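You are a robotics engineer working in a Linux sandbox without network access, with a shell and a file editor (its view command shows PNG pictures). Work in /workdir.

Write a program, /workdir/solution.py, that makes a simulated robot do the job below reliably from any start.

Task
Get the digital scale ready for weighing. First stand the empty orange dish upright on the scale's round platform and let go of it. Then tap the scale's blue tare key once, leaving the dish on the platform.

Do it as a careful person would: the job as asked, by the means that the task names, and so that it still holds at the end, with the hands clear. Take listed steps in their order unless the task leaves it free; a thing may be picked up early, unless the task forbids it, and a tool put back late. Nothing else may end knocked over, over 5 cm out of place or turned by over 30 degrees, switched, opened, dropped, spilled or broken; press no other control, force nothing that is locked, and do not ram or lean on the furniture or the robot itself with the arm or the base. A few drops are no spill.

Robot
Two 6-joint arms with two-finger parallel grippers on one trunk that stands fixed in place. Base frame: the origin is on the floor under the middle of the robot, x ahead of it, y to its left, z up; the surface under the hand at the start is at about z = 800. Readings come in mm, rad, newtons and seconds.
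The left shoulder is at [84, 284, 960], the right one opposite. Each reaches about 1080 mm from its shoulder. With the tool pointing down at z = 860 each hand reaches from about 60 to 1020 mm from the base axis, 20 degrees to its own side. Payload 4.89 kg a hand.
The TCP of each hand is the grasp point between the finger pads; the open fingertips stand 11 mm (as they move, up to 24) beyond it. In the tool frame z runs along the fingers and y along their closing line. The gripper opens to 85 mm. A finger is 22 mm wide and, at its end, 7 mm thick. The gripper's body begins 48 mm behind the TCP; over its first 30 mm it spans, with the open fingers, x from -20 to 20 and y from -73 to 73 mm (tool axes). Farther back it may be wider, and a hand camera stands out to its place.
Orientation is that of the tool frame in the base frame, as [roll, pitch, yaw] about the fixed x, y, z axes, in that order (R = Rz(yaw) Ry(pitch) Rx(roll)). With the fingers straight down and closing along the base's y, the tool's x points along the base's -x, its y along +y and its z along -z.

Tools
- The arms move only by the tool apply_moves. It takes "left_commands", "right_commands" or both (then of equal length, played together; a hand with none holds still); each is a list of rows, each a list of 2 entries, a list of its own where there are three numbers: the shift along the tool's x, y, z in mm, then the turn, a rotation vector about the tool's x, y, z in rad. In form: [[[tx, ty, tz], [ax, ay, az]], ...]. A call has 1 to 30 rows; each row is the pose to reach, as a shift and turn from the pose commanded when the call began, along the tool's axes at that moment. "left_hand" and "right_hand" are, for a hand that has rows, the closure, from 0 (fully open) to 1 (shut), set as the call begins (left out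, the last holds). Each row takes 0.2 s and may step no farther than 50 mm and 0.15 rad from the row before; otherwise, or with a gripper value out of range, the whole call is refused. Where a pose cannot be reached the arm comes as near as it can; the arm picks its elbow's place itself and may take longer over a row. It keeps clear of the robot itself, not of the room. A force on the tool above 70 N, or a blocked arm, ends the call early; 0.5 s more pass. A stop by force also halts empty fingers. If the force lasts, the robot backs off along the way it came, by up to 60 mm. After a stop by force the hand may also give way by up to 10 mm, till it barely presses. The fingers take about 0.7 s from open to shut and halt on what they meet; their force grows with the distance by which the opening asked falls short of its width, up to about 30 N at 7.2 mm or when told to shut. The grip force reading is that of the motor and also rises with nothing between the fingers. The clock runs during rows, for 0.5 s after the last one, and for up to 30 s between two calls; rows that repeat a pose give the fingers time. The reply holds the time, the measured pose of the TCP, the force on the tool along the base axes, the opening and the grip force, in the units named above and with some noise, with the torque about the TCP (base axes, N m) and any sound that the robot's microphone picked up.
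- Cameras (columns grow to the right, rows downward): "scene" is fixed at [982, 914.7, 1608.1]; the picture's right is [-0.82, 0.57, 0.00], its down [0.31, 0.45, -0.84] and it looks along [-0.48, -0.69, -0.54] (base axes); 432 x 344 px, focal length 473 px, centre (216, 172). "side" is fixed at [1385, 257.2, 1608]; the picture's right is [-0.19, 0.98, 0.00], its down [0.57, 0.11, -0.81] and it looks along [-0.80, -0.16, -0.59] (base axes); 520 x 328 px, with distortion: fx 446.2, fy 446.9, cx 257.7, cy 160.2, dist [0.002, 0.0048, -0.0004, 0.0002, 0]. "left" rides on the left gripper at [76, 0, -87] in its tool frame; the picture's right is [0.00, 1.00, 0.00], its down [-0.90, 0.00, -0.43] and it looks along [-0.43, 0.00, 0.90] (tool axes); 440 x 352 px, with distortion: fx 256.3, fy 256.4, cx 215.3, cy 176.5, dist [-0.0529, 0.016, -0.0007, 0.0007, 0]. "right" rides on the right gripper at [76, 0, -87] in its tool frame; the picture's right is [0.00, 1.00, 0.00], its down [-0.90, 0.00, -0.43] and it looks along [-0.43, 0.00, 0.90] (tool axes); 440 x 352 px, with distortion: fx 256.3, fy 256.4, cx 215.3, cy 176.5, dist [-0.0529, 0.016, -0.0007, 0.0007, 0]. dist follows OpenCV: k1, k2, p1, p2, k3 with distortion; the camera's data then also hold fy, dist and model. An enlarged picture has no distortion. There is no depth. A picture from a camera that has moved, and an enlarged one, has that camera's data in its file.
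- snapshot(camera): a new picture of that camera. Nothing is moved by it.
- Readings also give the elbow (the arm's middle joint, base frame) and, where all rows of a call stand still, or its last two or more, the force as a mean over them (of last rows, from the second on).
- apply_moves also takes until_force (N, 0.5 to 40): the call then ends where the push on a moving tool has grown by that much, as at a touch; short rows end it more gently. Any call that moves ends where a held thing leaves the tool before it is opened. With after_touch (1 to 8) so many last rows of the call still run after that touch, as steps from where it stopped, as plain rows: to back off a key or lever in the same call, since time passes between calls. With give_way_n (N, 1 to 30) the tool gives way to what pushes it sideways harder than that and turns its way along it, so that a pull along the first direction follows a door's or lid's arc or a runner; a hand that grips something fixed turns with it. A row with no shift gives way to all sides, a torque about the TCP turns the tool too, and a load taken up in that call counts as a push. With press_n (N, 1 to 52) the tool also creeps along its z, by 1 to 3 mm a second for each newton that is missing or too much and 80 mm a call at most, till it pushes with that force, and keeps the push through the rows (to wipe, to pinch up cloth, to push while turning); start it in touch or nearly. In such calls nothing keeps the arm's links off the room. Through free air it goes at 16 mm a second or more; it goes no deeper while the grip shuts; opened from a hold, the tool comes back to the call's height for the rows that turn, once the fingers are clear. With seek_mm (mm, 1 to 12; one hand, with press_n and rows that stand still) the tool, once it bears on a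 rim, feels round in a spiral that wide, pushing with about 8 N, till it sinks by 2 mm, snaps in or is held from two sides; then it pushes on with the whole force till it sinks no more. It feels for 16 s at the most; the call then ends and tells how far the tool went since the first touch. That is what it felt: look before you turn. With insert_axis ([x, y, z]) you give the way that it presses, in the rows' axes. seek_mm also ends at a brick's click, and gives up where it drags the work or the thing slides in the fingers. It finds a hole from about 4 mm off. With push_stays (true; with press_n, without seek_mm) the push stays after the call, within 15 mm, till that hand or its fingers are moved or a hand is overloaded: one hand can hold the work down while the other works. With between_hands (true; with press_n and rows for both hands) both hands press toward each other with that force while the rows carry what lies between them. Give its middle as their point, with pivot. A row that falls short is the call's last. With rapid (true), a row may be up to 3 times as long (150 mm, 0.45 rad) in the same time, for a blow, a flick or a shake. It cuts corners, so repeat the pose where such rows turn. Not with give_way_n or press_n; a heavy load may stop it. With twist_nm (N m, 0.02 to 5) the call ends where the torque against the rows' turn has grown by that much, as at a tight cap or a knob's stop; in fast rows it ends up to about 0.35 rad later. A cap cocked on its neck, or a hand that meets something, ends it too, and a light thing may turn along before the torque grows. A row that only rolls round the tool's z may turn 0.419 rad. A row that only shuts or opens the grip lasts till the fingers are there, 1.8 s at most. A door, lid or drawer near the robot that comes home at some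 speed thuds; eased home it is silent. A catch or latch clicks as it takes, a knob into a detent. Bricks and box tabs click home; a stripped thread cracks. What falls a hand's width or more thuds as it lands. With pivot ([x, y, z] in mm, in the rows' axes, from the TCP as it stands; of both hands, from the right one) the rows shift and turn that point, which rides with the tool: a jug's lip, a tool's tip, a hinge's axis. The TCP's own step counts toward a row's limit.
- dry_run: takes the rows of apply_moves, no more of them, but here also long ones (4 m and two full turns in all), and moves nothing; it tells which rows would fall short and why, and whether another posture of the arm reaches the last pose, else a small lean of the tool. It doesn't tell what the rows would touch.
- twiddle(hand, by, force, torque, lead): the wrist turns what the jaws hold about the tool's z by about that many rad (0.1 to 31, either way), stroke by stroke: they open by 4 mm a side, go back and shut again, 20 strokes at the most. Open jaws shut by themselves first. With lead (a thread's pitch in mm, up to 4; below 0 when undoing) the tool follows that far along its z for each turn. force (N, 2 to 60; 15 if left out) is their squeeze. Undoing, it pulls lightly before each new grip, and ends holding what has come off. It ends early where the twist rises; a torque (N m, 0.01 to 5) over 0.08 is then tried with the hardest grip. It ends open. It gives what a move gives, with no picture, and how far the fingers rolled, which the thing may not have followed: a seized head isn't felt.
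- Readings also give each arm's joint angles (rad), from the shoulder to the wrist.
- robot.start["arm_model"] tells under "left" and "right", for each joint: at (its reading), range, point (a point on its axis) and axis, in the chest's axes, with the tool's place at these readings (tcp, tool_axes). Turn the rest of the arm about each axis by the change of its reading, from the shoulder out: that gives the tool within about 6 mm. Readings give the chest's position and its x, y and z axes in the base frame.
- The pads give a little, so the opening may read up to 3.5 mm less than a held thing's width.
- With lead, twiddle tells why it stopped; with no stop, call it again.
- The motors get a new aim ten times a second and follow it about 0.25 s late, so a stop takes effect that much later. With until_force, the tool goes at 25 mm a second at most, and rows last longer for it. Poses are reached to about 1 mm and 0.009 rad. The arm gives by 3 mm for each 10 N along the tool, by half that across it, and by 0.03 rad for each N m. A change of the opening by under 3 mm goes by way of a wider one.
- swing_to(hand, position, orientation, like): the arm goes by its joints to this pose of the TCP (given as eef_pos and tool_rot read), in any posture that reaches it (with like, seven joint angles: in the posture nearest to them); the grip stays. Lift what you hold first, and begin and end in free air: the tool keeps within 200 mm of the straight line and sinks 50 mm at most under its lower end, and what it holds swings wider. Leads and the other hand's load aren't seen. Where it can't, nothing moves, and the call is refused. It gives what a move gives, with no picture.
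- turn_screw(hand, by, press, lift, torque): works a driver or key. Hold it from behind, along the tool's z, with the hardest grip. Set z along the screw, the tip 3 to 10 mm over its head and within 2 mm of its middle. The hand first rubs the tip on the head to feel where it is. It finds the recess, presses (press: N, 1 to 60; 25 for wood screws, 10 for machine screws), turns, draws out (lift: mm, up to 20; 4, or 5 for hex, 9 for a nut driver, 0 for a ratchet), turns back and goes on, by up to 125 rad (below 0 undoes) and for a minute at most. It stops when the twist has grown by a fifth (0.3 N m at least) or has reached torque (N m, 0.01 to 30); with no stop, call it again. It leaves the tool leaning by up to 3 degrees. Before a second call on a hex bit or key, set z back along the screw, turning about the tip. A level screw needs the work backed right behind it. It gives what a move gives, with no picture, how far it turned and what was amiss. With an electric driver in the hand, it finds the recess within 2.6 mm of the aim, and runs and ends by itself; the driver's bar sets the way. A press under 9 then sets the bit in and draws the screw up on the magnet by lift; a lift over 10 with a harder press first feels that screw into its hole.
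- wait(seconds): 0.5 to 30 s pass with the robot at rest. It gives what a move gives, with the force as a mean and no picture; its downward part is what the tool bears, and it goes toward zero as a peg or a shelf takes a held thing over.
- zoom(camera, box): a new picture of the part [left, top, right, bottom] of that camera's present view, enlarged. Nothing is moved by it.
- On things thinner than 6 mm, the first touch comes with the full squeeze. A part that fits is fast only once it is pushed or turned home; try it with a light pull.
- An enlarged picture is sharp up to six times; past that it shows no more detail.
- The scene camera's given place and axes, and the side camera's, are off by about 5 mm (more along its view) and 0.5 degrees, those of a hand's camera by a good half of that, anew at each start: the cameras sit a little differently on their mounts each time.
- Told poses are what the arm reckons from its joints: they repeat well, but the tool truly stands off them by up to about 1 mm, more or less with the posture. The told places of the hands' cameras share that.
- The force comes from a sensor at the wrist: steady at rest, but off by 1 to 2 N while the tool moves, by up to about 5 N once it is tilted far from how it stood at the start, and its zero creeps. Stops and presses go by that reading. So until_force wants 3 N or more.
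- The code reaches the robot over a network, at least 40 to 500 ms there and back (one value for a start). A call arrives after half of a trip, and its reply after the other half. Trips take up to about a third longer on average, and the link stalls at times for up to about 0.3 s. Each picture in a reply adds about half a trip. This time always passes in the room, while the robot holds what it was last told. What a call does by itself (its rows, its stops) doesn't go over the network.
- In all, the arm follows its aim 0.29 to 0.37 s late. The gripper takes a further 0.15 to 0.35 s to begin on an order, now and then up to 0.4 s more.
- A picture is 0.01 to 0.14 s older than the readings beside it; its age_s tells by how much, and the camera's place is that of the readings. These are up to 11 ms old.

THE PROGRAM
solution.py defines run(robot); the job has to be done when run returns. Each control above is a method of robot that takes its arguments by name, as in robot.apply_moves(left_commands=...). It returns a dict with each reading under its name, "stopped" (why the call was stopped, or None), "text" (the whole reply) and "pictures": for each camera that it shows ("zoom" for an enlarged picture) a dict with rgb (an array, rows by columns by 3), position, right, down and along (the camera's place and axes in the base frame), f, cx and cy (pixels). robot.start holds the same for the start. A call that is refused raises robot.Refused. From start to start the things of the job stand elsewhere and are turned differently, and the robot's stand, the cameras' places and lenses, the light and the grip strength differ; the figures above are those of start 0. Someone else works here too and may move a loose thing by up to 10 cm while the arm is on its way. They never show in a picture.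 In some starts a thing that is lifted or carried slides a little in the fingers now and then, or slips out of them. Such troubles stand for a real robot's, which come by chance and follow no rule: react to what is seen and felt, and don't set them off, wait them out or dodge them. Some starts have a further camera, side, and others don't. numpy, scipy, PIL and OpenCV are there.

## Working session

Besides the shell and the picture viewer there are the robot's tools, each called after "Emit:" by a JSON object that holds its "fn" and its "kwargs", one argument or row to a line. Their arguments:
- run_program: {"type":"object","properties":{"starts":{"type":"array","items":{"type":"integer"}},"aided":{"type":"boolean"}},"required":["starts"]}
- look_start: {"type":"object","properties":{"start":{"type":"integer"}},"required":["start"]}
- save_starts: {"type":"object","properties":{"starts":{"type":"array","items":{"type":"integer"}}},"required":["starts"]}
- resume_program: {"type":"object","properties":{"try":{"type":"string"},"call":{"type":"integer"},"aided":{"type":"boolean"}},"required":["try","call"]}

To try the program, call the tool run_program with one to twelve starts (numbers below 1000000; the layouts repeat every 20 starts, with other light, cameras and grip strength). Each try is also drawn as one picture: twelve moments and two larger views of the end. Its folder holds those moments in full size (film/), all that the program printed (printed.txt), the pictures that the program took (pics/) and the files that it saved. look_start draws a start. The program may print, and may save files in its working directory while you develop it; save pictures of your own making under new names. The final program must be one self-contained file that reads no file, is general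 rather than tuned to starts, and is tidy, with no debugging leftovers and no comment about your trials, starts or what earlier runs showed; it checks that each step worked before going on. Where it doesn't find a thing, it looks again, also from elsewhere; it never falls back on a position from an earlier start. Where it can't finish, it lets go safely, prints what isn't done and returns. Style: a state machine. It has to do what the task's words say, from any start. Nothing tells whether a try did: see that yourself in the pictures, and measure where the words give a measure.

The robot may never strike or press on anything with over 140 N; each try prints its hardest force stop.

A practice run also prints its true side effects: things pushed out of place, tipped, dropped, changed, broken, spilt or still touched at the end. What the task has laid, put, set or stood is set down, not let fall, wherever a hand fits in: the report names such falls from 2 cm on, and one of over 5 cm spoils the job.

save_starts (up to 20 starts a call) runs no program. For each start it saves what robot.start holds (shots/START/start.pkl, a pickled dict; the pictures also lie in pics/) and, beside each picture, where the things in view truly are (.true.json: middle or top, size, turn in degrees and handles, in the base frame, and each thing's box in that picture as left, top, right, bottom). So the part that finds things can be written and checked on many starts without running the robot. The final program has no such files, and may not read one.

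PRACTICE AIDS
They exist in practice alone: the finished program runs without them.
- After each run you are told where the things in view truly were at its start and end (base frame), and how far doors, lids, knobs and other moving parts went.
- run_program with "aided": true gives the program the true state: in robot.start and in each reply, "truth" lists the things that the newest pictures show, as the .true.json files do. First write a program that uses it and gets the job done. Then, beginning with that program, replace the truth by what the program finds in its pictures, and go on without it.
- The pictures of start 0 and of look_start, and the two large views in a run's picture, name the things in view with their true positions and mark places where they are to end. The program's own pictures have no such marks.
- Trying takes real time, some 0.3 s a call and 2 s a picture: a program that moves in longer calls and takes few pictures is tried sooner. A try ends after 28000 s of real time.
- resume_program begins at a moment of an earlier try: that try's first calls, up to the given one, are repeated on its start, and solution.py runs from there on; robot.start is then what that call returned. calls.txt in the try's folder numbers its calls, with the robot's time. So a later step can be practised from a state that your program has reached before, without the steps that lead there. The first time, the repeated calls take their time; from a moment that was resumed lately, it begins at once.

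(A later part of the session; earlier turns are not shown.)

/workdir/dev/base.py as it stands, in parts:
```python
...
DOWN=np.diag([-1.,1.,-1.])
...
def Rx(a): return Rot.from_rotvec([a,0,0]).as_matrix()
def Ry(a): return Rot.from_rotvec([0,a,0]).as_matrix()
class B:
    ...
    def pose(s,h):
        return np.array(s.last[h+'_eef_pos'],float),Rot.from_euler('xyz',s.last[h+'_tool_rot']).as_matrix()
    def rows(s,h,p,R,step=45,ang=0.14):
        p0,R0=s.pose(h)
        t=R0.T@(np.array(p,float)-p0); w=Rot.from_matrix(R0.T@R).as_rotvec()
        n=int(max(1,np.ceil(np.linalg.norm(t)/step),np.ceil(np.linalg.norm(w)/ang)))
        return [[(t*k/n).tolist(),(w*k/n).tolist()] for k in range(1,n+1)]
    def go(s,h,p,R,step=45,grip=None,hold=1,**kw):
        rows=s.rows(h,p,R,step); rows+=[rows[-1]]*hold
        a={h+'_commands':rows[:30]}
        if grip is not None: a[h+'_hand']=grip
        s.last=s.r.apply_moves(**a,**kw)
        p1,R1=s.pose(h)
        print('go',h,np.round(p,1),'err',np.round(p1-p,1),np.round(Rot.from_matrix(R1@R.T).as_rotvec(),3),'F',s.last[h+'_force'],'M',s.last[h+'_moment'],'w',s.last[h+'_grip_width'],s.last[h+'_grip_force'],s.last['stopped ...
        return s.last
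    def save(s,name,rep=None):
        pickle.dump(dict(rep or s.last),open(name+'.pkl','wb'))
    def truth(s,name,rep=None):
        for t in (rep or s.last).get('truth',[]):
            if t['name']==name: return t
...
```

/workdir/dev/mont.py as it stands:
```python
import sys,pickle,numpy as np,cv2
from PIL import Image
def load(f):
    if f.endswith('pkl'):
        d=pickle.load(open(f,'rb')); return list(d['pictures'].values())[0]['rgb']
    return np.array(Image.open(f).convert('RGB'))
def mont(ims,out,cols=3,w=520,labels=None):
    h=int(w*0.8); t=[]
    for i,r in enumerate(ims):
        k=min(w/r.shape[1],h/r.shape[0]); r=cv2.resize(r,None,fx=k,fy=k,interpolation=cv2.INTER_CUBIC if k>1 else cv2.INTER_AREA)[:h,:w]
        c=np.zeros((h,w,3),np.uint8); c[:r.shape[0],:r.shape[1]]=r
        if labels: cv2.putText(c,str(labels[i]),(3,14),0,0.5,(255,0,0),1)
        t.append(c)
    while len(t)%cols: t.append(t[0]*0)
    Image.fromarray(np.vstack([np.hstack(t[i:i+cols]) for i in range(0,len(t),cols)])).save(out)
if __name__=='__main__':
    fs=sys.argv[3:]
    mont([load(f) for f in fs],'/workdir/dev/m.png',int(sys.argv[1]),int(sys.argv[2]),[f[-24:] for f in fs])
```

View /workdir/dev/m.png

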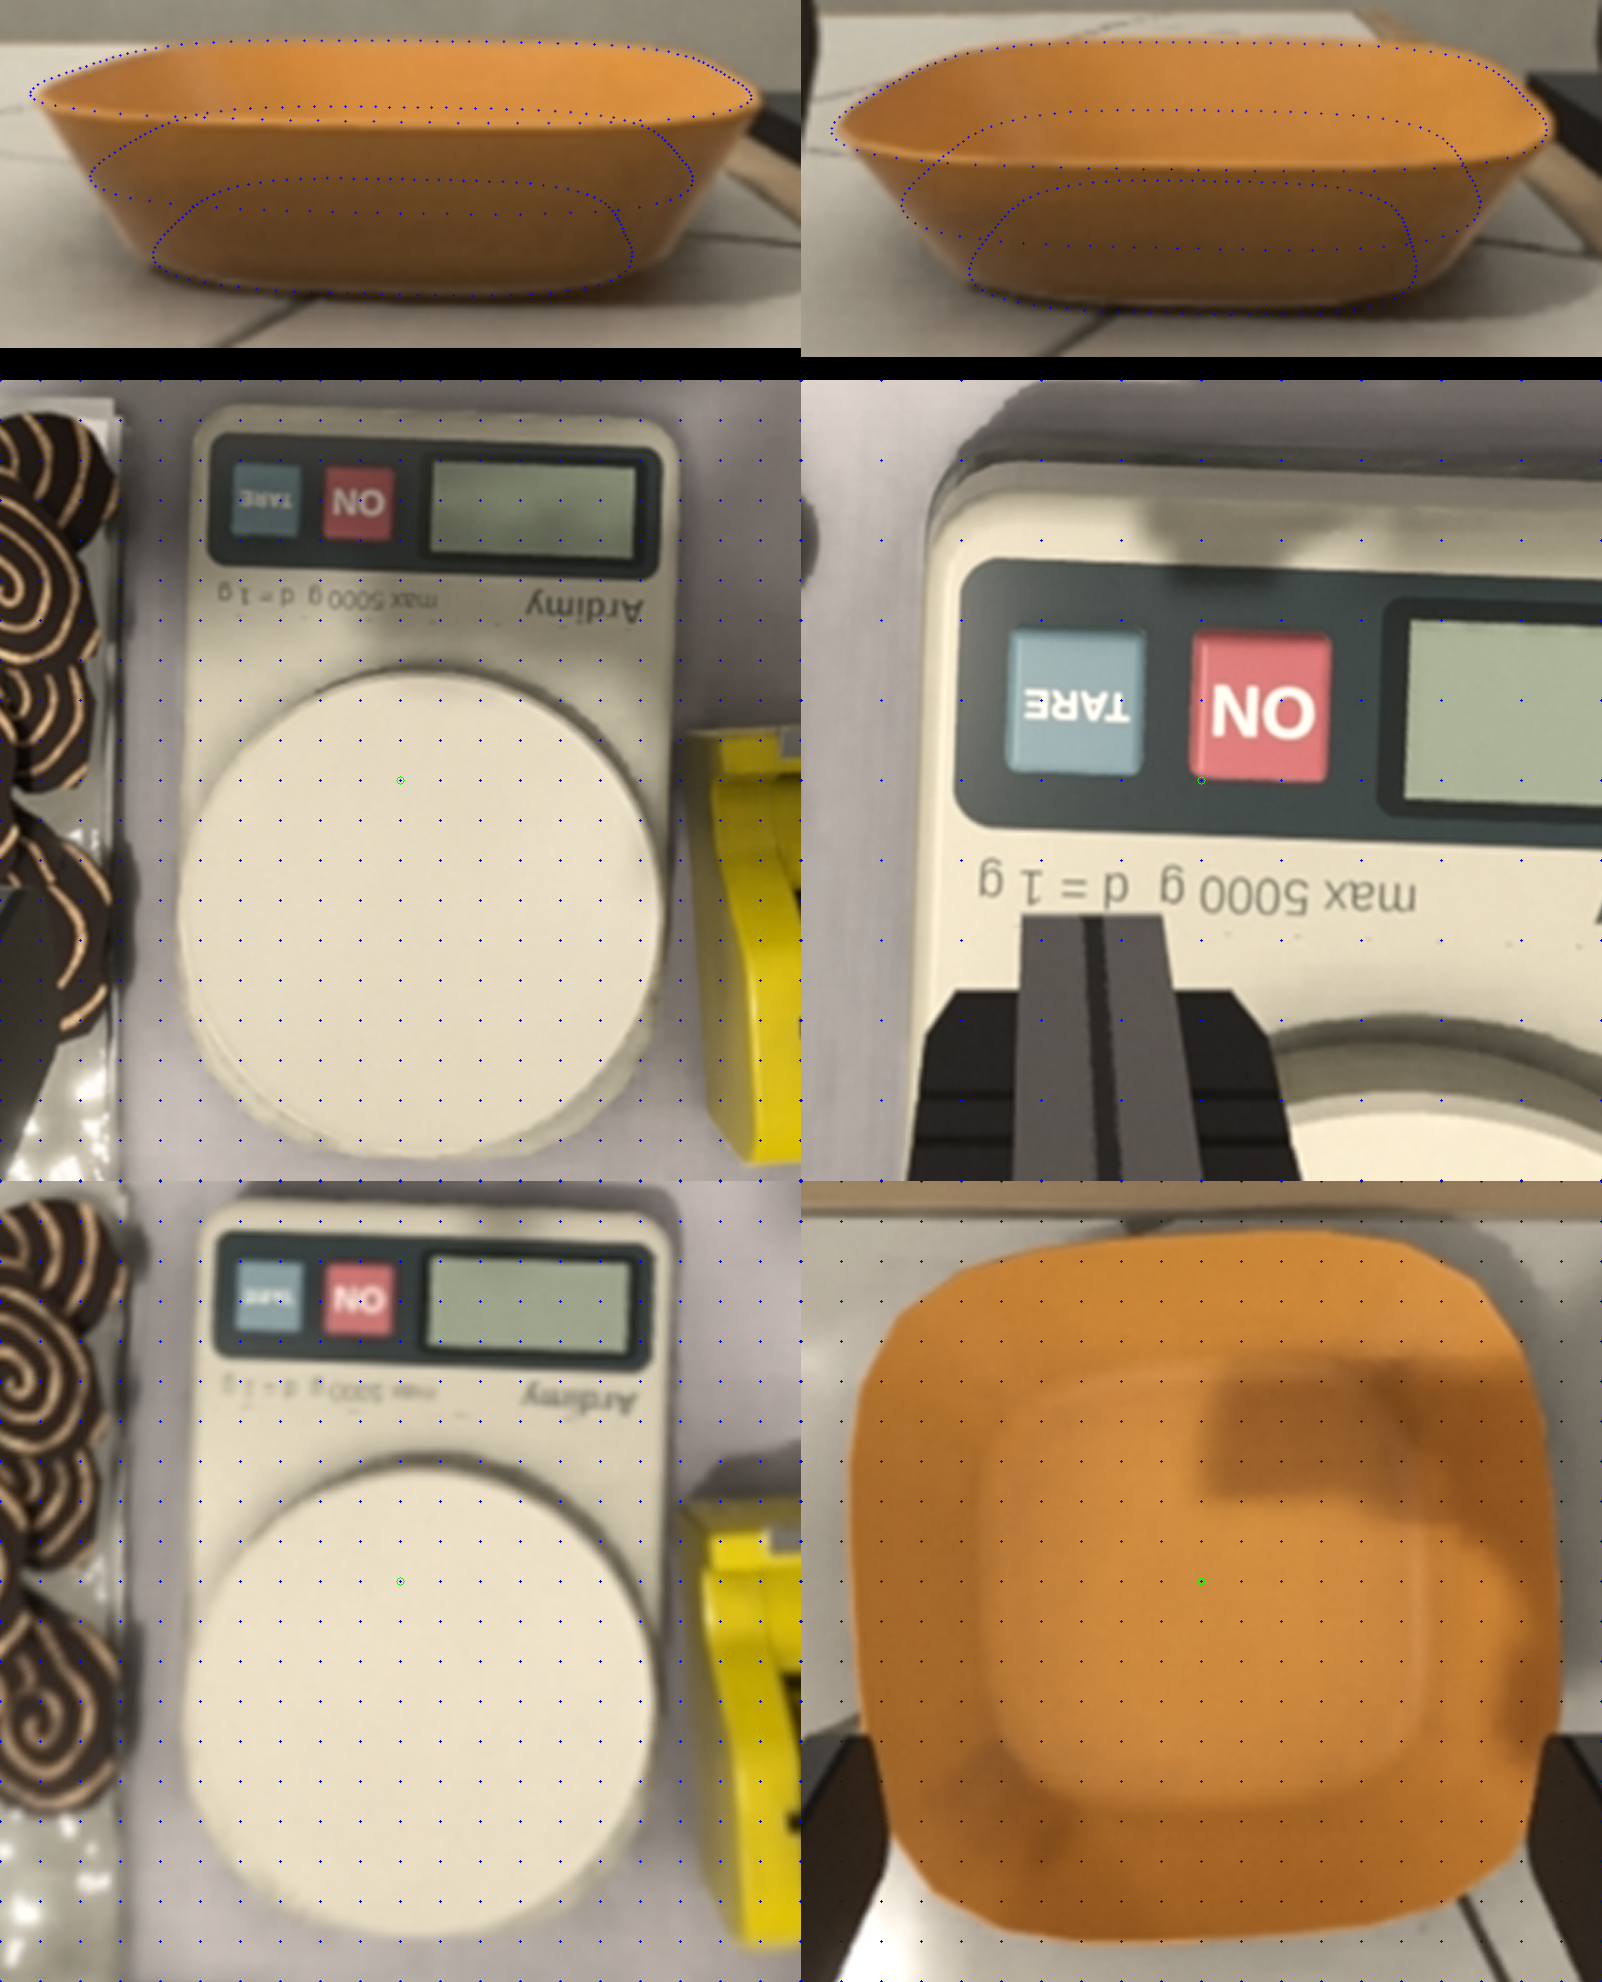

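```bash
cd /workdir; cat dev/base.py > solution.py; cat >> solution.py <<'E'
def tool(n,sgn,lean=np.radians(29)):
    n=np.array([np.cos(n),np.sin(n),0]); up=np.array([0,0,1.])
    z=-(n*np.sin(lean)+up*np.cos(lean)); y=sgn*(n*np.cos(lean)-up*np.sin(lean))
    return np.c_[np.cross(y,z),y,z],n
def run(robot):
    b=B(robot); h='left'
    d=b.truth('plastic dish'); pl=np.array(b.truth('scale platform')['top']); c=np.array(d['centre']); key=np.array(b.truth('tare key')['handles'][0])
    b.go('right',[450,-420,1200],DOWN)
    def S(n,cam=h):
        r=robot.snapshot(camera=cam); r=dict(r); r['pose']=b.pose(h); b.save(n,r); t=b.truth('plastic dish',r); print(n,t); return t
    def Z(n,p,cam='side',w=45):
        q=robot.start['pictures'][cam]; v=np.array(p)-q['position']; u=q['cx']+q['f']*(v@q['right'])/(v@q['along']); vv=q['cy']+q['f']*(v@q['down'])/(v@q['along'])
        b.save(n,robot.zoom(camera=cam,box=[int(u-w),int(vv-w*.8),int(u+w),int(vv+w*.8)]))
    for p,R in [([180,17,830],tool(np.pi,1)[0]),([1100,-100,900],DOWN),([400,100,900],DOWN),([250,-250,900],DOWN)]:
        print(robot.dry_run(left_commands=b.rows(h,p,R,300,1)))
    b.go(h,c+[0,0,200],DOWN); d=S('d0')
    for it in range(2):
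        c=np.array(d['centre']); a=np.radians(d['yaw']); a=(a-np.radians(75))%(np.pi/2)+np.radians(75)
        R,n=tool(a,1); g=c+n*74.2+[0,0,18]-R[:,2]*1
        b.go(h,g-R[:,2]*55,R,grip=0.6,hold=2); d=S('d1')
    b.go(h,g,R,step=6,until_force=6); S('d2'); Z('z0',g)
    b.go(h,g,R,grip=1,hold=4); S('d3'); Z('z1',g)
    b.go(h,g+[0,0,20],R,step=10); S('d4'); Z('z2',g)
    R2,n2=tool(np.pi,1); g2=pl+n2*74.2+[0,0,36]-R2[:,2]*1
    b.go(h,g+[0,0,65],R,step=15); S('d5')
    b.go(h,g2+[-200,0,29],R2,step=25); S('d6')
    b.go(h,g2+[0,0,15],R2,step=25); S('d7'); Z('z3',g2)
    r=b.go(h,g2+[0,0,-8],R2,step=1.2,until_force=3.5); print(r['text']); S('d8'); Z('z4',pl)
    p,Rn=b.pose(h)
    b.go(h,p,Rn,grip=0.65,hold=4); S('d9')
    b.go(h,p-R2[:,2]*70,R2,step=15); S('d10')
    b.go(h,key+[0,0,120],DOWN,grip=1); S('k0'); Z('z5',pl)
    b.go(h,key+[0,0,34],DOWN,step=20); S('k1'); Z('z6',key,'scene')
    for dz in [28,26,25,24,23,22,21,20,19]:
        b.go(h,key+[0,0,dz],DOWN,hold=3); print(b.truth('tare key',robot.snapshot(camera=h))) if dz<25 else 0
    b.go(h,key+[0,0,150],DOWN)
E
```

```text
(no output)
```

Emit:
{"fn": "run_program", "kwargs": {
  "starts": [4],
  "aided": true
}}

```text
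start 4: the program ran to its end; ended at 64 s after 56 calls; force stops 0; side effects: none; picture: runs/004_start4/film.png
truly, at the start (base frame, mm): plastic dish middle [285.0, 222.0, 818.0], turned 79.0 degrees; scale platform top [665.0, -7.0, 836.0], turned -90.0 degrees; tare key middle [564.0, -45.0, 826.0], slid to -0.0 (shut 0.0, open 2.0); spiral cracker middle [651.0, -263.0, 890.0], turned 90.0 degrees; spiral cracker middle [668.0, -266.0, 891.0], turned -31.0 degrees; spiral cracker middle [690.0, -247.0, 888.0], turned 111.0 degrees; spiral cracker middle [648.0, -271.0, 884.0], turned -81.0 degrees; spiral cracker middle [718.0, -277.0, 905.0], turned -84.0 degrees; spiral cracker middle [634.0, -312.0, 900.0], turned -104.0 degrees; spiral cracker middle [735.0, -264.0, 903.0], turned -120.0 degrees; spiral cracker middle [692.0, -280.0, 885.0], turned -37.0 degrees; spiral cracker middle [692.0, -288.0, 891.0], turned 124.0 degrees; spiral cracker middle [652.0, -301.0, 886.0], turned -38.0 degrees; spiral cracker middle [653.0, -328.0, 906.0], turned -138.0 degrees; spiral cracker middle [621.0, -297.0, 878.0], turned -118.0 degrees; spiral cracker middle [680.0, -258.0, 869.0], turned 157.0 degrees
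truly, at the end (base frame, mm): plastic dish middle [665.0, -6.0, 854.0], turned -180.0 degrees; scale platform top [665.0, -7.0, 836.0], turned -90.0 degrees; tare key middle [564.0, -46.0, 826.0], slid to -0.0 (shut 0.0, open 2.0); power key middle [565.0, -23.0, 826.0], slid to -0.0 (shut 0.0, open 2.0); spiral cracker middle [583.0, -112.0, 823.0], turned 29.0 degrees; spiral cracker middle [561.0, -115.0, 816.0], turned -80.0 degrees; digital scale middle [635.0, -6.0, 814.0], turned -92.0 degrees; round scale platform middle [665.0, -7.0, 831.0], turned -92.0 degrees; spiral cracker middle [612.0, -111.0, 816.0], turned 10.0 degrees; spiral cracker middle [636.0, -129.0, 827.0], turned 5.0 degrees; spiral cracker middle [612.0, -136.0, 821.0], turned -20.0 degrees; spiral cracker middle [655.0, -126.0, 821.0], turned -70.0 degrees; spiral cracker middle [608.0, -161.0, 816.0], turned -5.0 degrees; spiral cracker middle [676.0, -108.0, 816.0], turned 0.0 degrees; spiral cracker middle [661.0, -155.0, 817.0], turned -10.0 degrees; zip bag bundle middle [647.0, -159.0, 806.0], turned -91.0 degrees
truly, parts that move: tare key slides from 0 (shut) to 2 (open) mm: -0 at the start, -0 to 1.5 on the way, -0 at the end; power key slides from 0 (shut) to 2 (open) mm: -0 at the start, -0 to -0 on the way, -0 at the end; tape roll turns from 0 (shut) to 360 (open) degrees: 0 at the start, 0 to 0 on the way, 0 at the end
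ntre': [664.0, -6.0, 854.0], 'size': [150.0, 149.0, 36.0], 'yaw': 180.0, 'tilt': 0, 'foot_top_z': [836.0, 872.0]}
go left [564. -45. 856.] err [ 0.4  0.2 -0.4] [-0.002  0.005  0.004] F [-0.8, 0.6, 0.4] M [-0.08, -0.12, -0.01] w 0.0 24.4 None t 47.2 []
go left [564. -45. 854.] err [0.7 0.1 0.7] [-0.002  0.005 -0.006] F [0.1, 0.3, 0.2] M [-0.04, 0.01, 0.0] w 0.0 25.2 None t 48.8 []
go left [564. -45. 853.] err [-1.3 -0.4 -0.3] [-0.004 -0.005  0.004] F [0.4, 0.5, 0.4] M [-0.05, 0.04, -0.03] w 0.0 25.1 None t 50.4 []
go left [564. -45. 852.] err [ 0.3 -0.3 -0.3] [ 0.004 -0.    -0.006] F [-0.1, 0.4, 0.7] M [-0.03, -0.02, 0.01] w 0.0 21.0 None t 52.0 []
{'name': 'tare key', 'centre': [564.0, -45.0, 826.0], 'handles': [[564.0, -45.0, 828.0]], 'moves': 'slides', 'axis': [0.0, 0.0, -1.0], 'now': -0.0, 'shut_open': [0.0, 2.0]}
go left [564. -45. 851.] err [1.1 0.3 0.6] [0.004 0.    0.004] F [-0.6, 0.1, 0.0] M [-0.03, -0.09, 0.0] w 0.0 25.1 None t 54.0 []
{'name': 'tare key', 'centre': [564.0, -45.0, 826.0], 'handles': [[564.0, -45.0, 828.0]], 'moves': 'slides', 'axis': [0.0, 0.0, -1.0], 'now': -0.0, 'shut_open': [0.0, 2.0]}
go left [564. -45. 850.] err [-0.3  0.6  0.1] [-0.004 -0.005  0.004] F [1.1, -0.2, 1.4] M [-0.02, 0.02, -0.02] w 0.0 20.7 None t 55.9 []
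{'name': 'tare key', 'centre': [564.0, -45.0, 825.0], 'handles': [[564.0, -45.0, 827.0]], 'moves': 'slides', 'axis': [0.0, 0.0, -1.0], 'now': 1.4, 'shut_open': [0.0, 2.0]}
go left [564. -45. 849.] err [-0.8 -0.4  1.1] [-0.002  0.007 -0.004] F [-0.5, 2.6, 4.2] M [-0.1, 0.04, 0.0] w 0.0 20.9 None t 57.9 []
{'name': 'tare key', 'centre': [564.0, -46.0, 825.0], 'handles': [[564.0, -46.0, 827.0]], 'moves': 'slides', 'axis': [0.0, 0.0, -1.0], 'now': 1.5, 'shut_open': [0.0, 2.0]}
go left [564. -45. 848.] err [-0.5 -0.6  1.9] [-0.002 -0.002 -0.004] F [-3.6, 1.6, 7.1] M [-0.08, 0.07, -0.02] w 0.0 21.0 None t 59.9 []
{'name': 'tare key', 'centre': [564.0, -46.0, 825.0], 'handles': [[564.0, -46.0, 827.0]], 'moves': 'slides', 'axis': [0.0, 0.0, -1.0], 'now': 1.5, 'shut_open': [0.0, 2.0]}
go left [564. -45. 847.] err [-0.3 -0.6  2.8] [-0.004 -0.002  0.002] F [-3.7, 1.0, 13.2] M [-0.07, 0.09, -0.05] w 0.0 20.9 None t 61.9 []
{'name': 'tare key', 'centre': [564.0, -46.0, 825.0], 'handles': [[564.0, -46.0, 827.0]], 'moves': 'slides', 'axis': [0.0, 0.0, -1.0], 'now': 1.5, 'shut_open': [0.0, 2.0]}
go left [564. -45. 978.] err [ 1.1  0.5 -6.5] [0.004 0.002 0.006] F [0.3, 0.5, -0.2] M [-0.07, 0.02, -0.03] w 0.0 25.2 None t 63.8 []
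```

```bash
cd /workdir; R=$(ls -d runs/* | tail -1); cat $R/printed.txt | sed "s/'name': 'plastic dish', //; s/'size': \[150.0, 149.0, 36.0\], //" | grep -v '^right_\|^chest'; python dev/mont.py 4 420 $R/{d1,d2,d4,d7,d8,d10,k0,k1,z0,z2,z4,z6}.pkl
```

```text
go right [ 450 -420 1200] err [-0.5  0.4  0.1] [0.002 0.    0.001] F [-0.1, 0.1, 0.3] M [0.0, -0.04, -0.01] w 85.1 0.0 None t 2.5 []
{'stopped': None, 'text': "left hand would fall short: row 2 (row 2: the arm would meet the robot's body; short by 6.0 mm and 0.017 rad; no clear posture reaches the last pose from here; it does with the tool turned by [-0.157, 0.192, -0.087] rad about the base axes)", 'left hand would fall short': "row 2 (row 2: the arm would meet the robot's body; short by 6.0 mm and 0.017 rad; no clear posture reaches the last pose from here; it does with the tool turned by [-0.157, 0.192, -0.087] rad about the base axes)", 'truth': [{'centre': [285.0, 222.0, 818.0], 'yaw': 79.0, 'tilt': 0, 'foot_top_z': [800.0, 836.0]}, {'name': 'scale platform', 'top': [665.0, -7.0, 836.0], 'size': [110.0, 110.0], 'yaw': -90.0}, {'name': 'tare key', 'centre': [564.0, -45.0, 826.0], 'handles': [[564.0, -45.0, 828.0]], 'moves': 'slides', 'axis': [0.0, 0.0, -1.0], 'now': -0.0, 'shut_open': [0.0, 2.0]}, {'name': 'bucket lid', 'centre': [422.0, -522.0, 981.0], 'size': [259.0, 259.0, 42.0], 'yaw': -90.0, 'tilt': 0, 'foot_top_z': [960.0, 1002.0], 'handles': [[422.0, -522.0, 996.0]]}, {'name': 'label bowl', 'centre': [623.0, 193.0, 822.0], 'size': [117.0, 117.0, 44.0], 'yaw': -90.0, 'tilt': 0, 'foot_top_z': [800.0, 844.0]}, {'name': 'snack label', 'centre': [616.0, 197.0, 809.0], 'size': [32.0, 32.0, 0.0], 'yaw': -80.0, 'tilt': 0, 'foot_top_z': [809.0, 810.0]}, {'name': 'label backing', 'centre': [615.0, 199.0, 808.0],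 'size': [36.0, 36.0, 0.0], 'yaw': -30.0, 'tilt': 180, 'foot_top_z': [808.0, 809.0]}, {'name': 'label backing', 'centre': [616.0, 197.0, 809.0], 'size': [36.0, 36.0, 0.0], 'yaw': -80.0, 'tilt': 0, 'foot_top_z': [809.0, 809.0]}, {'name': 'snack label', 'centre': [627.0, 191.0, 810.0], 'size': [32.0, 32.0, 0.0], 'yaw': -112.0, 'tilt': 0, 'foot_top_z': [810.0, 810.0]}, {'name': 'snack label', 'centre': [621.0, 185.0, 809.0], 'size': [32.0, 32.0, 0.0], 'yaw': -65.0, 'tilt': 0, 'foot_top_z': [808.0, 809.0]}, {'name': 'label backing', 'centre': [627.0, 191.0, 810.0], 'size': [36.0, 36.0, 0.0], 'yaw': -112.0, 'tilt': 0, 'foot_top_z': [810.0, 810.0]}, {'name': 'label backing', 'centre': [621.0, 185.0, 808.0], 'size': [36.0, 36.0, 0.0], 'yaw': -65.0, 'tilt': 0, 'foot_top_z': [808.0, 809.0]}, {'name': 'snack label', 'centre': [631.0, 189.0, 808.0], 'size': [32.0, 32.0, 0.0], 'yaw': -98.0, 'tilt': 0, 'foot_top_z': [807.0, 808.0]}, {'name': 'label backing', 'centre': [631.0, 189.0, 807.0], 'size': [36.0, 36.0, 0.0], 'yaw': -98.0, 'tilt': 0, 'foot_top_z': [807.0, 807.0]}, {'name': 'cheese stick bag', 'centre': [552.0, 384.0, 813.0], 'size': [126.0, 127.0, 26.0], 'yaw': 132.0, 'tilt': 0, 'foot_top_z': [800.0, 826.0]}, {'name': 'cracker bag', 'centre': [719.0, 301.0, 821.0], 'size': [124.0, 159.0, 43.0], 'yaw': -96.0, 'tilt': 0, 'foot_top_z': [800.0, 843.0]}], 'pictures': {}}
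{'stopped': None, 'text': 'left hand would fall short: row 2, 3 (row 2: joint 3 at its end (1 is at the shoulder); short by 51.0 mm and 0.0 rad; no clear posture reaches the last pose from here)', 'left hand would fall short': 'row 2, 3 (row 2: joint 3 at its end (1 is at the shoulder); short by 51.0 mm and 0.0 rad; no clear posture reaches the last pose from here)', 'truth': [{'centre': [285.0, 222.0, 818.0], 'yaw': 79.0, 'tilt': 0, 'foot_top_z': [800.0, 836.0]}, {'name': 'scale platform', 'top': [665.0, -7.0, 836.0], 'size': [110.0, 110.0], 'yaw': -90.0}, {'name': 'tare key', 'centre': [564.0, -45.0, 826.0], 'handles': [[564.0, -45.0, 828.0]], 'moves': 'slides', 'axis': [0.0, 0.0, -1.0], 'now': -0.0, 'shut_open': [0.0, 2.0]}, {'name': 'bucket lid', 'centre': [422.0, -522.0, 981.0], 'size': [259.0, 259.0, 42.0], 'yaw': -90.0, 'tilt': 0, 'foot_top_z': [960.0, 1002.0], 'handles': [[422.0, -522.0, 996.0]]}, {'name': 'label bowl', 'centre': [623.0, 193.0, 822.0], 'size': [117.0, 117.0, 44.0], 'yaw': -90.0, 'tilt': 0, 'foot_top_z': [800.0, 844.0]}, {'name': 'snack label', 'centre': [616.0, 197.0, 809.0], 'size': [32.0, 32.0, 0.0], 'yaw': -80.0, 'tilt': 0, 'foot_top_z': [809.0, 810.0]}, {'name': 'label backing', 'centre': [615.0, 199.0, 808.0], 'size': [36.0, 36.0, 0.0], 'yaw': -30.0, 'tilt': 180, 'foot_top_z': [808.0, 809.0]}, {'name': 'label backing', 'centre': [616.0, 197.0, 809.0], 'size': [36.0, 36.0, 0.0], 'yaw': -80.0, 'tilt': 0, 'foot_top_z': [809.0, 809.0]}, {'name': 'snack label', 'centre': [627.0, 191.0, 810.0], 'size': [32.0, 32.0, 0.0], 'yaw': -112.0, 'tilt': 0, 'foot_top_z': [810.0, 810.0]}, {'name': 'snack label', 'centre': [621.0, 185.0, 809.0], 'size': [32.0, 32.0, 0.0], 'yaw': -65.0, 'tilt': 0, 'foot_top_z': [808.0, 809.0]}, {'name': 'label backing', 'centre':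 [627.0, 191.0, 810.0], 'size': [36.0, 36.0, 0.0], 'yaw': -112.0, 'tilt': 0, 'foot_top_z': [810.0, 810.0]}, {'name': 'label backing', 'centre': [621.0, 185.0, 808.0], 'size': [36.0, 36.0, 0.0], 'yaw': -65.0, 'tilt': 0, 'foot_top_z': [808.0, 809.0]}, {'name': 'snack label', 'centre': [631.0, 189.0, 808.0], 'size': [32.0, 32.0, 0.0], 'yaw': -98.0, 'tilt': 0, 'foot_top_z': [807.0, 808.0]}, {'name': 'label backing', 'centre': [631.0, 189.0, 807.0], 'size': [36.0, 36.0, 0.0], 'yaw': -98.0, 'tilt': 0, 'foot_top_z': [807.0, 807.0]}, {'name': 'cheese stick bag', 'centre': [552.0, 384.0, 813.0], 'size': [126.0, 127.0, 26.0], 'yaw': 132.0, 'tilt': 0, 'foot_top_z': [800.0, 826.0]}, {'name': 'cracker bag', 'centre': [719.0, 301.0, 821.0], 'size': [124.0, 159.0, 43.0], 'yaw': -96.0, 'tilt': 0, 'foot_top_z': [800.0, 843.0]}], 'pictures': {}}
{'stopped': None, 'text': 'every row is in reach', 'every row is in reach': '', 'truth': [{'centre': [285.0, 222.0, 818.0], 'yaw': 79.0, 'tilt': 0, 'foot_top_z': [800.0, 836.0]}, {'name': 'scale platform', 'top': [665.0, -7.0, 836.0], 'size': [110.0, 110.0], 'yaw': -90.0}, {'name': 'tare key', 'centre': [564.0, -45.0, 826.0], 'handles': [[564.0, -45.0, 828.0]], 'moves': 'slides', 'axis': [0.0, 0.0, -1.0], 'now': -0.0, 'shut_open': [0.0, 2.0]}, {'name': 'bucket lid', 'centre': [422.0, -522.0, 981.0], 'size': [259.0, 259.0, 42.0], 'yaw': -90.0, 'tilt': 0, 'foot_top_z': [960.0, 1002.0], 'handles': [[422.0, -522.0, 996.0]]}, {'name': 'label bowl', 'centre': [623.0, 193.0, 822.0], 'size': [117.0, 117.0, 44.0], 'yaw': -90.0, 'tilt': 0, 'foot_top_z': [800.0, 844.0]}, {'name': 'snack label', 'centre': [616.0, 197.0, 809.0], 'size': [32.0, 32.0, 0.0], 'yaw': -80.0, 'tilt': 0, 'foot_top_z': [809.0, 810.0]}, {'name': 'label backing', 'centre': [615.0, 199.0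, 808.0], 'size': [36.0, 36.0, 0.0], 'yaw': -30.0, 'tilt': 180, 'foot_top_z': [808.0, 809.0]}, {'name': 'label backing', 'centre': [616.0, 197.0, 809.0], 'size': [36.0, 36.0, 0.0], 'yaw': -80.0, 'tilt': 0, 'foot_top_z': [809.0, 809.0]}, {'name': 'snack label', 'centre': [627.0, 191.0, 810.0], 'size': [32.0, 32.0, 0.0], 'yaw': -112.0, 'tilt': 0, 'foot_top_z': [810.0, 810.0]}, {'name': 'snack label', 'centre': [621.0, 185.0, 809.0], 'size': [32.0, 32.0, 0.0], 'yaw': -65.0, 'tilt': 0, 'foot_top_z': [808.0, 809.0]}, {'name': 'label backing', 'centre': [627.0, 191.0, 810.0], 'size': [36.0, 36.0, 0.0], 'yaw': -112.0, 'tilt': 0, 'foot_top_z': [810.0, 810.0]}, {'name': 'label backing', 'centre': [621.0, 185.0, 808.0], 'size': [36.0, 36.0, 0.0], 'yaw': -65.0, 'tilt': 0, 'foot_top_z': [808.0, 809.0]}, {'name': 'snack label', 'centre': [631.0, 189.0, 808.0], 'size': [32.0, 32.0, 0.0], 'yaw': -98.0, 'tilt': 0, 'foot_top_z': [807.0, 808.0]}, {'name': 'label backing', 'centre': [631.0, 189.0, 807.0], 'size': [36.0, 36.0, 0.0], 'yaw': -98.0, 'tilt': 0, 'foot_top_z': [807.0, 807.0]}, {'name': 'cheese stick bag', 'centre': [552.0, 384.0, 813.0], 'size': [126.0, 127.0, 26.0], 'yaw': 132.0, 'tilt': 0, 'foot_top_z': [800.0, 826.0]}, {'name': 'cracker bag', 'centre': [719.0, 301.0, 821.0], 'size': [124.0, 159.0, 43.0], 'yaw': -96.0, 'tilt': 0, 'foot_top_z': [800.0, 843.0]}], 'pictures': {}}
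{'stopped': None, 'text': 'left hand would fall short: row 2 (row 2: the arm would meet the other arm; short by 26.0 mm and 0.0 rad; no clear posture reaches the last pose from here; it does with the tool turned by [-0.192, 0.192, 0.0] rad about the base axes)', 'left hand would fall short': 'row 2 (row 2: the arm would meet the other arm; short by 26.0 mm and 0.0 rad; no clear posture reaches the last pose from here; it does with the tool turned by [-0.192, 0.192, 0.0] rad about the base axes)', 'truth': [{'centre': [285.0, 222.0, 818.0], 'yaw': 79.0, 'tilt': 0, 'foot_top_z': [800.0, 836.0]}, {'name': 'scale platform', 'top': [665.0, -7.0, 836.0], 'size': [110.0, 110.0], 'yaw': -90.0}, {'name': 'tare key', 'centre': [564.0, -45.0, 826.0], 'handles': [[564.0, -45.0, 828.0]], 'moves': 'slides', 'axis': [0.0, 0.0, -1.0], 'now': -0.0, 'shut_open': [0.0, 2.0]}, {'name': 'bucket lid', 'centre': [422.0, -522.0, 981.0], 'size': [259.0, 259.0, 42.0], 'yaw': -90.0, 'tilt': 0, 'foot_top_z': [960.0, 1002.0], 'handles': [[422.0, -522.0, 996.0]]}, {'name': 'label bowl', 'centre': [623.0, 193.0, 822.0], 'size': [117.0, 117.0, 44.0], 'yaw': -90.0, 'tilt': 0, 'foot_top_z': [800.0, 844.0]}, {'name': 'snack label', 'centre': [616.0, 197.0, 809.0], 'size': [32.0, 32.0, 0.0], 'yaw': -80.0, 'tilt': 0, 'foot_top_z': [809.0, 810.0]}, {'name': 'label backing', 'centre': [615.0, 199.0, 808.0], 'size': [36.0, 36.0, 0.0], 'yaw': -30.0, 'tilt': 180, 'foot_top_z': [808.0, 809.0]}, {'name': 'label backing', 'centre': [616.0, 197.0, 809.0], 'size': [36.0, 36.0, 0.0], 'yaw': -80.0, 'tilt': 0, 'foot_top_z': [809.0, 809.0]}, {'name': 'snack label', 'centre': [627.0, 191.0, 810.0], 'size': [32.0, 32.0, 0.0], 'yaw': -112.0, 'tilt': 0, 'foot_top_z': [810.0, 810.0]}, {'name': 'snack label', 'centre': [621.0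, 185.0, 809.0], 'size': [32.0, 32.0, 0.0], 'yaw': -65.0, 'tilt': 0, 'foot_top_z': [808.0, 809.0]}, {'name': 'label backing', 'centre': [627.0, 191.0, 810.0], 'size': [36.0, 36.0, 0.0], 'yaw': -112.0, 'tilt': 0, 'foot_top_z': [810.0, 810.0]}, {'name': 'label backing', 'centre': [621.0, 185.0, 808.0], 'size': [36.0, 36.0, 0.0], 'yaw': -65.0, 'tilt': 0, 'foot_top_z': [808.0, 809.0]}, {'name': 'snack label', 'centre': [631.0, 189.0, 808.0], 'size': [32.0, 32.0, 0.0], 'yaw': -98.0, 'tilt': 0, 'foot_top_z': [807.0, 808.0]}, {'name': 'label backing', 'centre': [631.0, 189.0, 807.0], 'size': [36.0, 36.0, 0.0], 'yaw': -98.0, 'tilt': 0, 'foot_top_z': [807.0, 807.0]}, {'name': 'cheese stick bag', 'centre': [552.0, 384.0, 813.0], 'size': [126.0, 127.0, 26.0], 'yaw': 132.0, 'tilt': 0, 'foot_top_z': [800.0, 826.0]}, {'name': 'cracker bag', 'centre': [719.0, 301.0, 821.0], 'size': [124.0, 159.0, 43.0], 'yaw': -96.0, 'tilt': 0, 'foot_top_z': [800.0, 843.0]}], 'pictures': {}}
go left [ 285.  222. 1018.] err [ 0.   0.5 -0.2] [ 0.001 -0.001  0.001] F [0.0, 0.3, 0.0] M [-0.05, 0.0, -0.02] w 85.1 0.0 None t 5.7 []
d0 {'centre': [285.0, 222.0, 818.0], 'yaw': 79.0, 'tilt': 0, 'foot_top_z': [800.0, 836.0]}
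go left [304.3 321.5 885. ] err [-0.4 -0.8 -0.3] [-0.     0.002  0.005] F [1.5, -0.5, -2.5] M [-0.11, 0.22, -0.15] w 34.4 0.1 None t 8.1 []
d1 {'centre': [362.0, 168.0, 818.0], 'yaw': 82.0, 'tilt': 0, 'foot_top_z': [800.0, 836.0]}
go left [376.1 268.4 885. ] err [-0.  -0.5 -0.3] [-0.006 -0.001 -0.006] F [1.1, -0.6, -2.1] M [-0.07, 0.16, -0.1] w 34.4 0.0 None t 10.0 []
d1 {'centre': [362.0, 168.0, 818.0], 'yaw': 82.0, 'tilt': 0, 'foot_top_z': [800.0, 836.0]}
go left [372.4 242.  836.9] err [-0.4  0.5  1.4] [0.007 0.    0.003] F [1.4, -0.7, -2.3] M [-0.08, 0.19, -0.13] w 34.4 0.1 None t 13.6 []
d2 {'centre': [362.0, 168.0, 818.0], 'yaw': 82.0, 'tilt': 0, 'foot_top_z': [800.0, 836.0]}
go left [372.4 242.  836.9] err [ 0.6  0.1 -0.9] [-0.003  0.    -0.005] F [1.6, -0.4, -2.5] M [-0.11, 0.19, -0.13] w 4.0 26.7 None t 16.1 []
d3 {'centre': [362.0, 169.0, 819.0], 'yaw': 82.0, 'tilt': 0, 'foot_top_z': [800.0, 838.0]}
go left [372.4 242.  856.9] err [-0.4 -0.3  0.2] [-0.003  0.     0.004] F [1.7, -0.9, -3.0] M [-0.04, 0.24, -0.17] w 4.0 27.0 None t 18.4 []
d4 {'centre': [362.0, 169.0, 840.0], 'yaw': 82.0, 'tilt': 0, 'foot_top_z': [821.0, 858.0]}
go left [372.4 242.  901.9] err [-0.1 -0.3  0.1] [ 0.006  0.003 -0.004] F [0.9, -1.0, -3.0] M [-0.03, 0.14, -0.08] w 4.0 27.4 None t 20.7 []
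d5 {'centre': [362.0, 169.0, 884.0], 'yaw': 82.0, 'tilt': 0, 'foot_top_z': [865.0, 902.0]}
go left [390.3  -7.  901.9] err [ 0.4  0.1 -0.1] [-0.002 -0.005  0.002] F [-0.7, 1.7, -0.9] M [-0.23, -0.09, -0.14] w 4.0 27.5 None t 24.7 []
d6 {'centre': [464.0, -7.0, 884.0], 'yaw': 180.0, 'tilt': 0, 'foot_top_z': [866.0, 903.0]}
go left [590.3  -7.  887.9] err [0.4 0.1 0.1] [ 0.002 -0.001  0.002] F [-0.5, 1.7, -1.6] M [-0.22, -0.12, -0.14] w 4.0 27.8 None t 27.9 []
d7 {'centre': [664.0, -6.0, 870.0], 'yaw': -180.0, 'tilt': 0, 'foot_top_z': [852.0, 889.0]}
go left [590.3  -7.  864.9] err [ 0.4 -0.   6.6] [ 0.002 -0.001  0.002] F [-1.1, 1.7, 0.0] M [-0.23, -0.17, -0.16] w 4.0 27.7 stopped in row 18 (left hand): the force on the tool changed by as much as was asked; the commanded pose now lies on the row's line, as far along as the tool got t 32.8 []
clock: 32.8
left_eef_pos: [590.7, -7.0, 871.5]
left_tool_rot: [-2.634, 0.002, -1.569]
left_force: [-1.1, 1.7, 0.0]
left_moment: [-0.23, -0.17, -0.16]
left_grip_width: 4.0
left_grip_force: 27.7
left_joint angles: [0.576, 0.539, 0.0, 1.841, 2.817, 1.84, 2.086]
left_elbow: [239.0, 295.1, 1325.1]
left joints allow a turn about the tool's z of: [5.061, -0.873]
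stopped in row 18 (left hand): the force on the tool changed by as much as was asked; the commanded pose now lies on the row's line, as far along as the tool got
d8 {'centre': [664.0, -7.0, 854.0], 'yaw': 180.0, 'tilt': 0, 'foot_top_z': [836.0, 873.0]}
go left [590.7  -7.  871.5] err [0. 0. 0.] [0. 0. 0.] F [-0.5, 1.5, -0.4] M [-0.2, -0.1, -0.14] w 30.1 0.0 None t 35.9 []
d9 {'centre': [664.0, -6.0, 854.0], 'yaw': 180.0, 'tilt': 0, 'foot_top_z': [836.0, 872.0]}
go left [556.8  -7.  932.7] err [ 0.2  0.3 -0. ] [-0.005  0.004 -0.   ] F [-0.8, 1.9, -0.7] M [-0.22, -0.16, -0.15] w 30.1 0.0 None t 38.3 []
d10 {'centre': [664.0, -6.0, 854.0], 'yaw': 180.0, 'tilt': 0, 'foot_top_z': [836.0, 872.0]}
go left [564. -45. 948.] err [ 0.2  0.  -0.2] [ 0.003 -0.002 -0.006] F [-0.1, 0.2, 0.0] M [-0.04, -0.02, -0.02] w 0.0 25.1 None t 42.1 []
k0 {'centre': [664.0, -6.0, 854.0], 'yaw': 180.0, 'tilt': 0, 'foot_top_z': [836.0, 872.0]}
go left [564. -45. 862.] err [-1.   0.   0.1] [ 0.004 -0.002  0.004] F [0.3, 0.6, 0.3] M [-0.07, 0.01, 0.01] w 0.0 24.9 None t 44.9 []
k1 {'centre': [664.0, -6.0, 854.0], 'yaw': 180.0, 'tilt': 0, 'foot_top_z': [836.0, 872.0]}
go left [564. -45. 856.] err [ 0.4  0.2 -0.4] [-0.002  0.005  0.004] F [-0.8, 0.6, 0.4] M [-0.08, -0.12, -0.01] w 0.0 24.4 None t 47.2 []
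go left [564. -45. 854.] err [0.7 0.1 0.7] [-0.002  0.005 -0.006] F [0.1, 0.3, 0.2] M [-0.04, 0.01, 0.0] w 0.0 25.2 None t 48.8 []
go left [564. -45. 853.] err [-1.3 -0.4 -0.3] [-0.004 -0.005  0.004] F [0.4, 0.5, 0.4] M [-0.05, 0.04, -0.03] w 0.0 25.1 None t 50.4 []
go left [564. -45. 852.] err [ 0.3 -0.3 -0.3] [ 0.004 -0.    -0.006] F [-0.1, 0.4, 0.7] M [-0.03, -0.02, 0.01] w 0.0 21.0 None t 52.0 []
{'name': 'tare key', 'centre': [564.0, -45.0, 826.0], 'handles': [[564.0, -45.0, 828.0]], 'moves': 'slides', 'axis': [0.0, 0.0, -1.0], 'now': -0.0, 'shut_open': [0.0, 2.0]}
go left [564. -45. 851.] err [1.1 0.3 0.6] [0.004 0.    0.004] F [-0.6, 0.1, 0.0] M [-0.03, -0.09, 0.0] w 0.0 25.1 None t 54.0 []
{'name': 'tare key', 'centre': [564.0, -45.0, 826.0], 'handles': [[564.0, -45.0, 828.0]], 'moves': 'slides', 'axis': [0.0, 0.0, -1.0], 'now': -0.0, 'shut_open': [0.0, 2.0]}
go left [564. -45. 850.] err [-0.3  0.6  0.1] [-0.004 -0.005  0.004] F [1.1, -0.2, 1.4] M [-0.02, 0.02, -0.02] w 0.0 20.7 None t 55.9 []
{'name': 'tare key', 'centre': [564.0, -45.0, 825.0], 'handles': [[564.0, -45.0, 827.0]], 'moves': 'slides', 'axis': [0.0, 0.0, -1.0], 'now': 1.4, 'shut_open': [0.0, 2.0]}
go left [564. -45. 849.] err [-0.8 -0.4  1.1] [-0.002  0.007 -0.004] F [-0.5, 2.6, 4.2] M [-0.1, 0.04, 0.0] w 0.0 20.9 None t 57.9 []
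{'name': 'tare key', 'centre': [564.0, -46.0, 825.0], 'handles': [[564.0, -46.0, 827.0]], 'moves': 'slides', 'axis': [0.0, 0.0, -1.0], 'now': 1.5, 'shut_open': [0.0, 2.0]}
go left [564. -45. 848.] err [-0.5 -0.6  1.9] [-0.002 -0.002 -0.004] F [-3.6, 1.6, 7.1] M [-0.08, 0.07, -0.02] w 0.0 21.0 None t 59.9 []
{'name': 'tare key', 'centre': [564.0, -46.0, 825.0], 'handles': [[564.0, -46.0, 827.0]], 'moves': 'slides', 'axis': [0.0, 0.0, -1.0], 'now': 1.5, 'shut_open': [0.0, 2.0]}
go left [564. -45. 847.] err [-0.3 -0.6  2.8] [-0.004 -0.002  0.002] F [-3.7, 1.0, 13.2] M [-0.07, 0.09, -0.05] w 0.0 20.9 None t 61.9 []
{'name': 'tare key', 'centre': [564.0, -46.0, 825.0], 'handles': [[564.0, -46.0, 827.0]], 'moves': 'slides', 'axis': [0.0, 0.0, -1.0], 'now': 1.5, 'shut_open': [0.0, 2.0]}
go left [564. -45. 978.] err [ 1.1  0.5 -6.5] [0.004 0.002 0.006] F [0.3, 0.5, -0.2] M [-0.07, 0.02, -0.03] w 0.0 25.2 None t 63.8 []
```

View /workdir/dev/m.png

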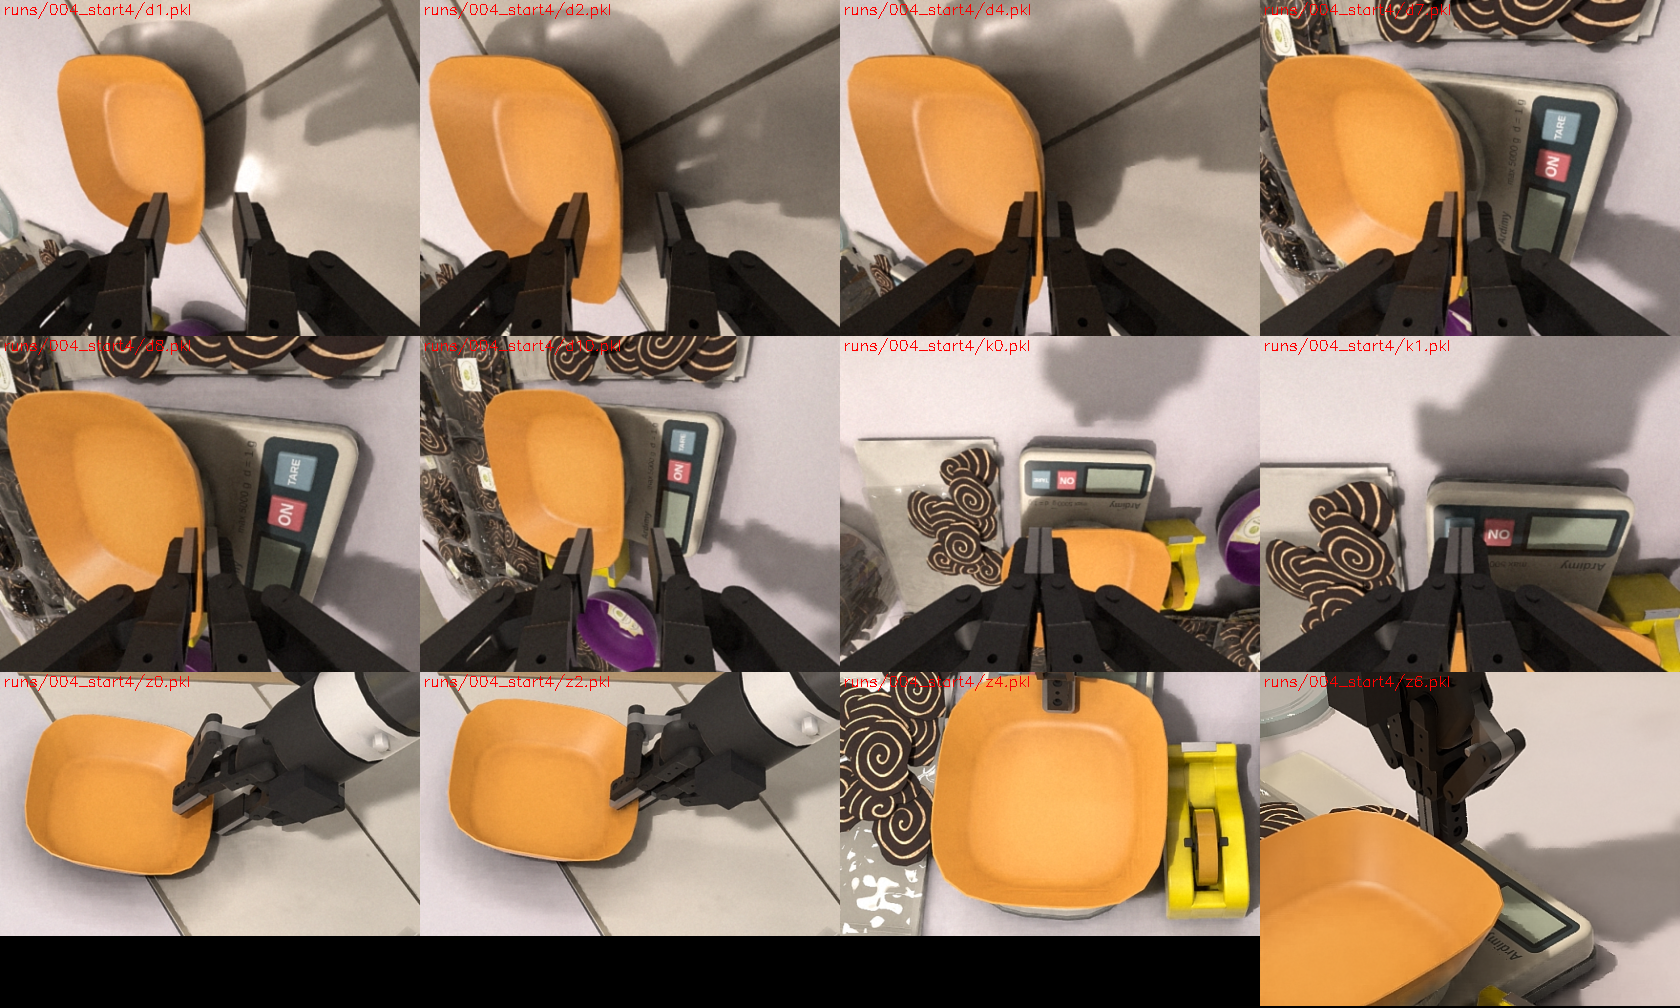

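```bash
cd /workdir; cat dev/base.py > solution.py; cat >> solution.py <<'E'
def run(robot):
    b=B(robot); h='right'
    key=np.array(b.truth('tare key')['handles'][0])
    R=Rx(0.2)@Ry(-0.25)@DOWN
    cs=[R@np.array([x,y,23.5]) for x in(-11,11) for y in(-7,7)]; off=min(cs,key=lambda v:v[2])
    b.go(h,key-off+[0,0,100],R,grip=1)
    r=robot.snapshot(camera=h)
    for t in r['truth']:
        if any(k in t['name'] for k in['tape','scale','key','tub']): print(t)
    b.go(h,key-off+[0,0,10],R)
    rows=b.rows(h,key-off+[0,0,-8],R,2); up=R.T@np.array([0,0,1.])
    r=robot.apply_moves(right_commands=rows,until_force=6); print(r['right_eef_pos']+off,r['right_force'],r['stopped'],r['clock'],[k for k in r if 'left' not in k and 'right' not in k])
    b.last=r; print(b.truth('tare key',robot.snapshot(camera=h)))
    b.go(h,key+[0,0,60],DOWN)
    b.go(h,key+[0,0,34],DOWN)
    rows=b.rows(h,key+[0,0,16],DOWN,2); e=np.array(rows[-1][0]); rows+=[[(e+[0,0,-k]).tolist(),rows[-1][1]] for k in(10,20,20)]
    r=robot.apply_moves(right_commands=rows,until_force=5,after_touch=3); print([l for l in r['text'].split('\n') if 'left' not in l and 'chest' not in l])
E
```

```text
(no output)
```

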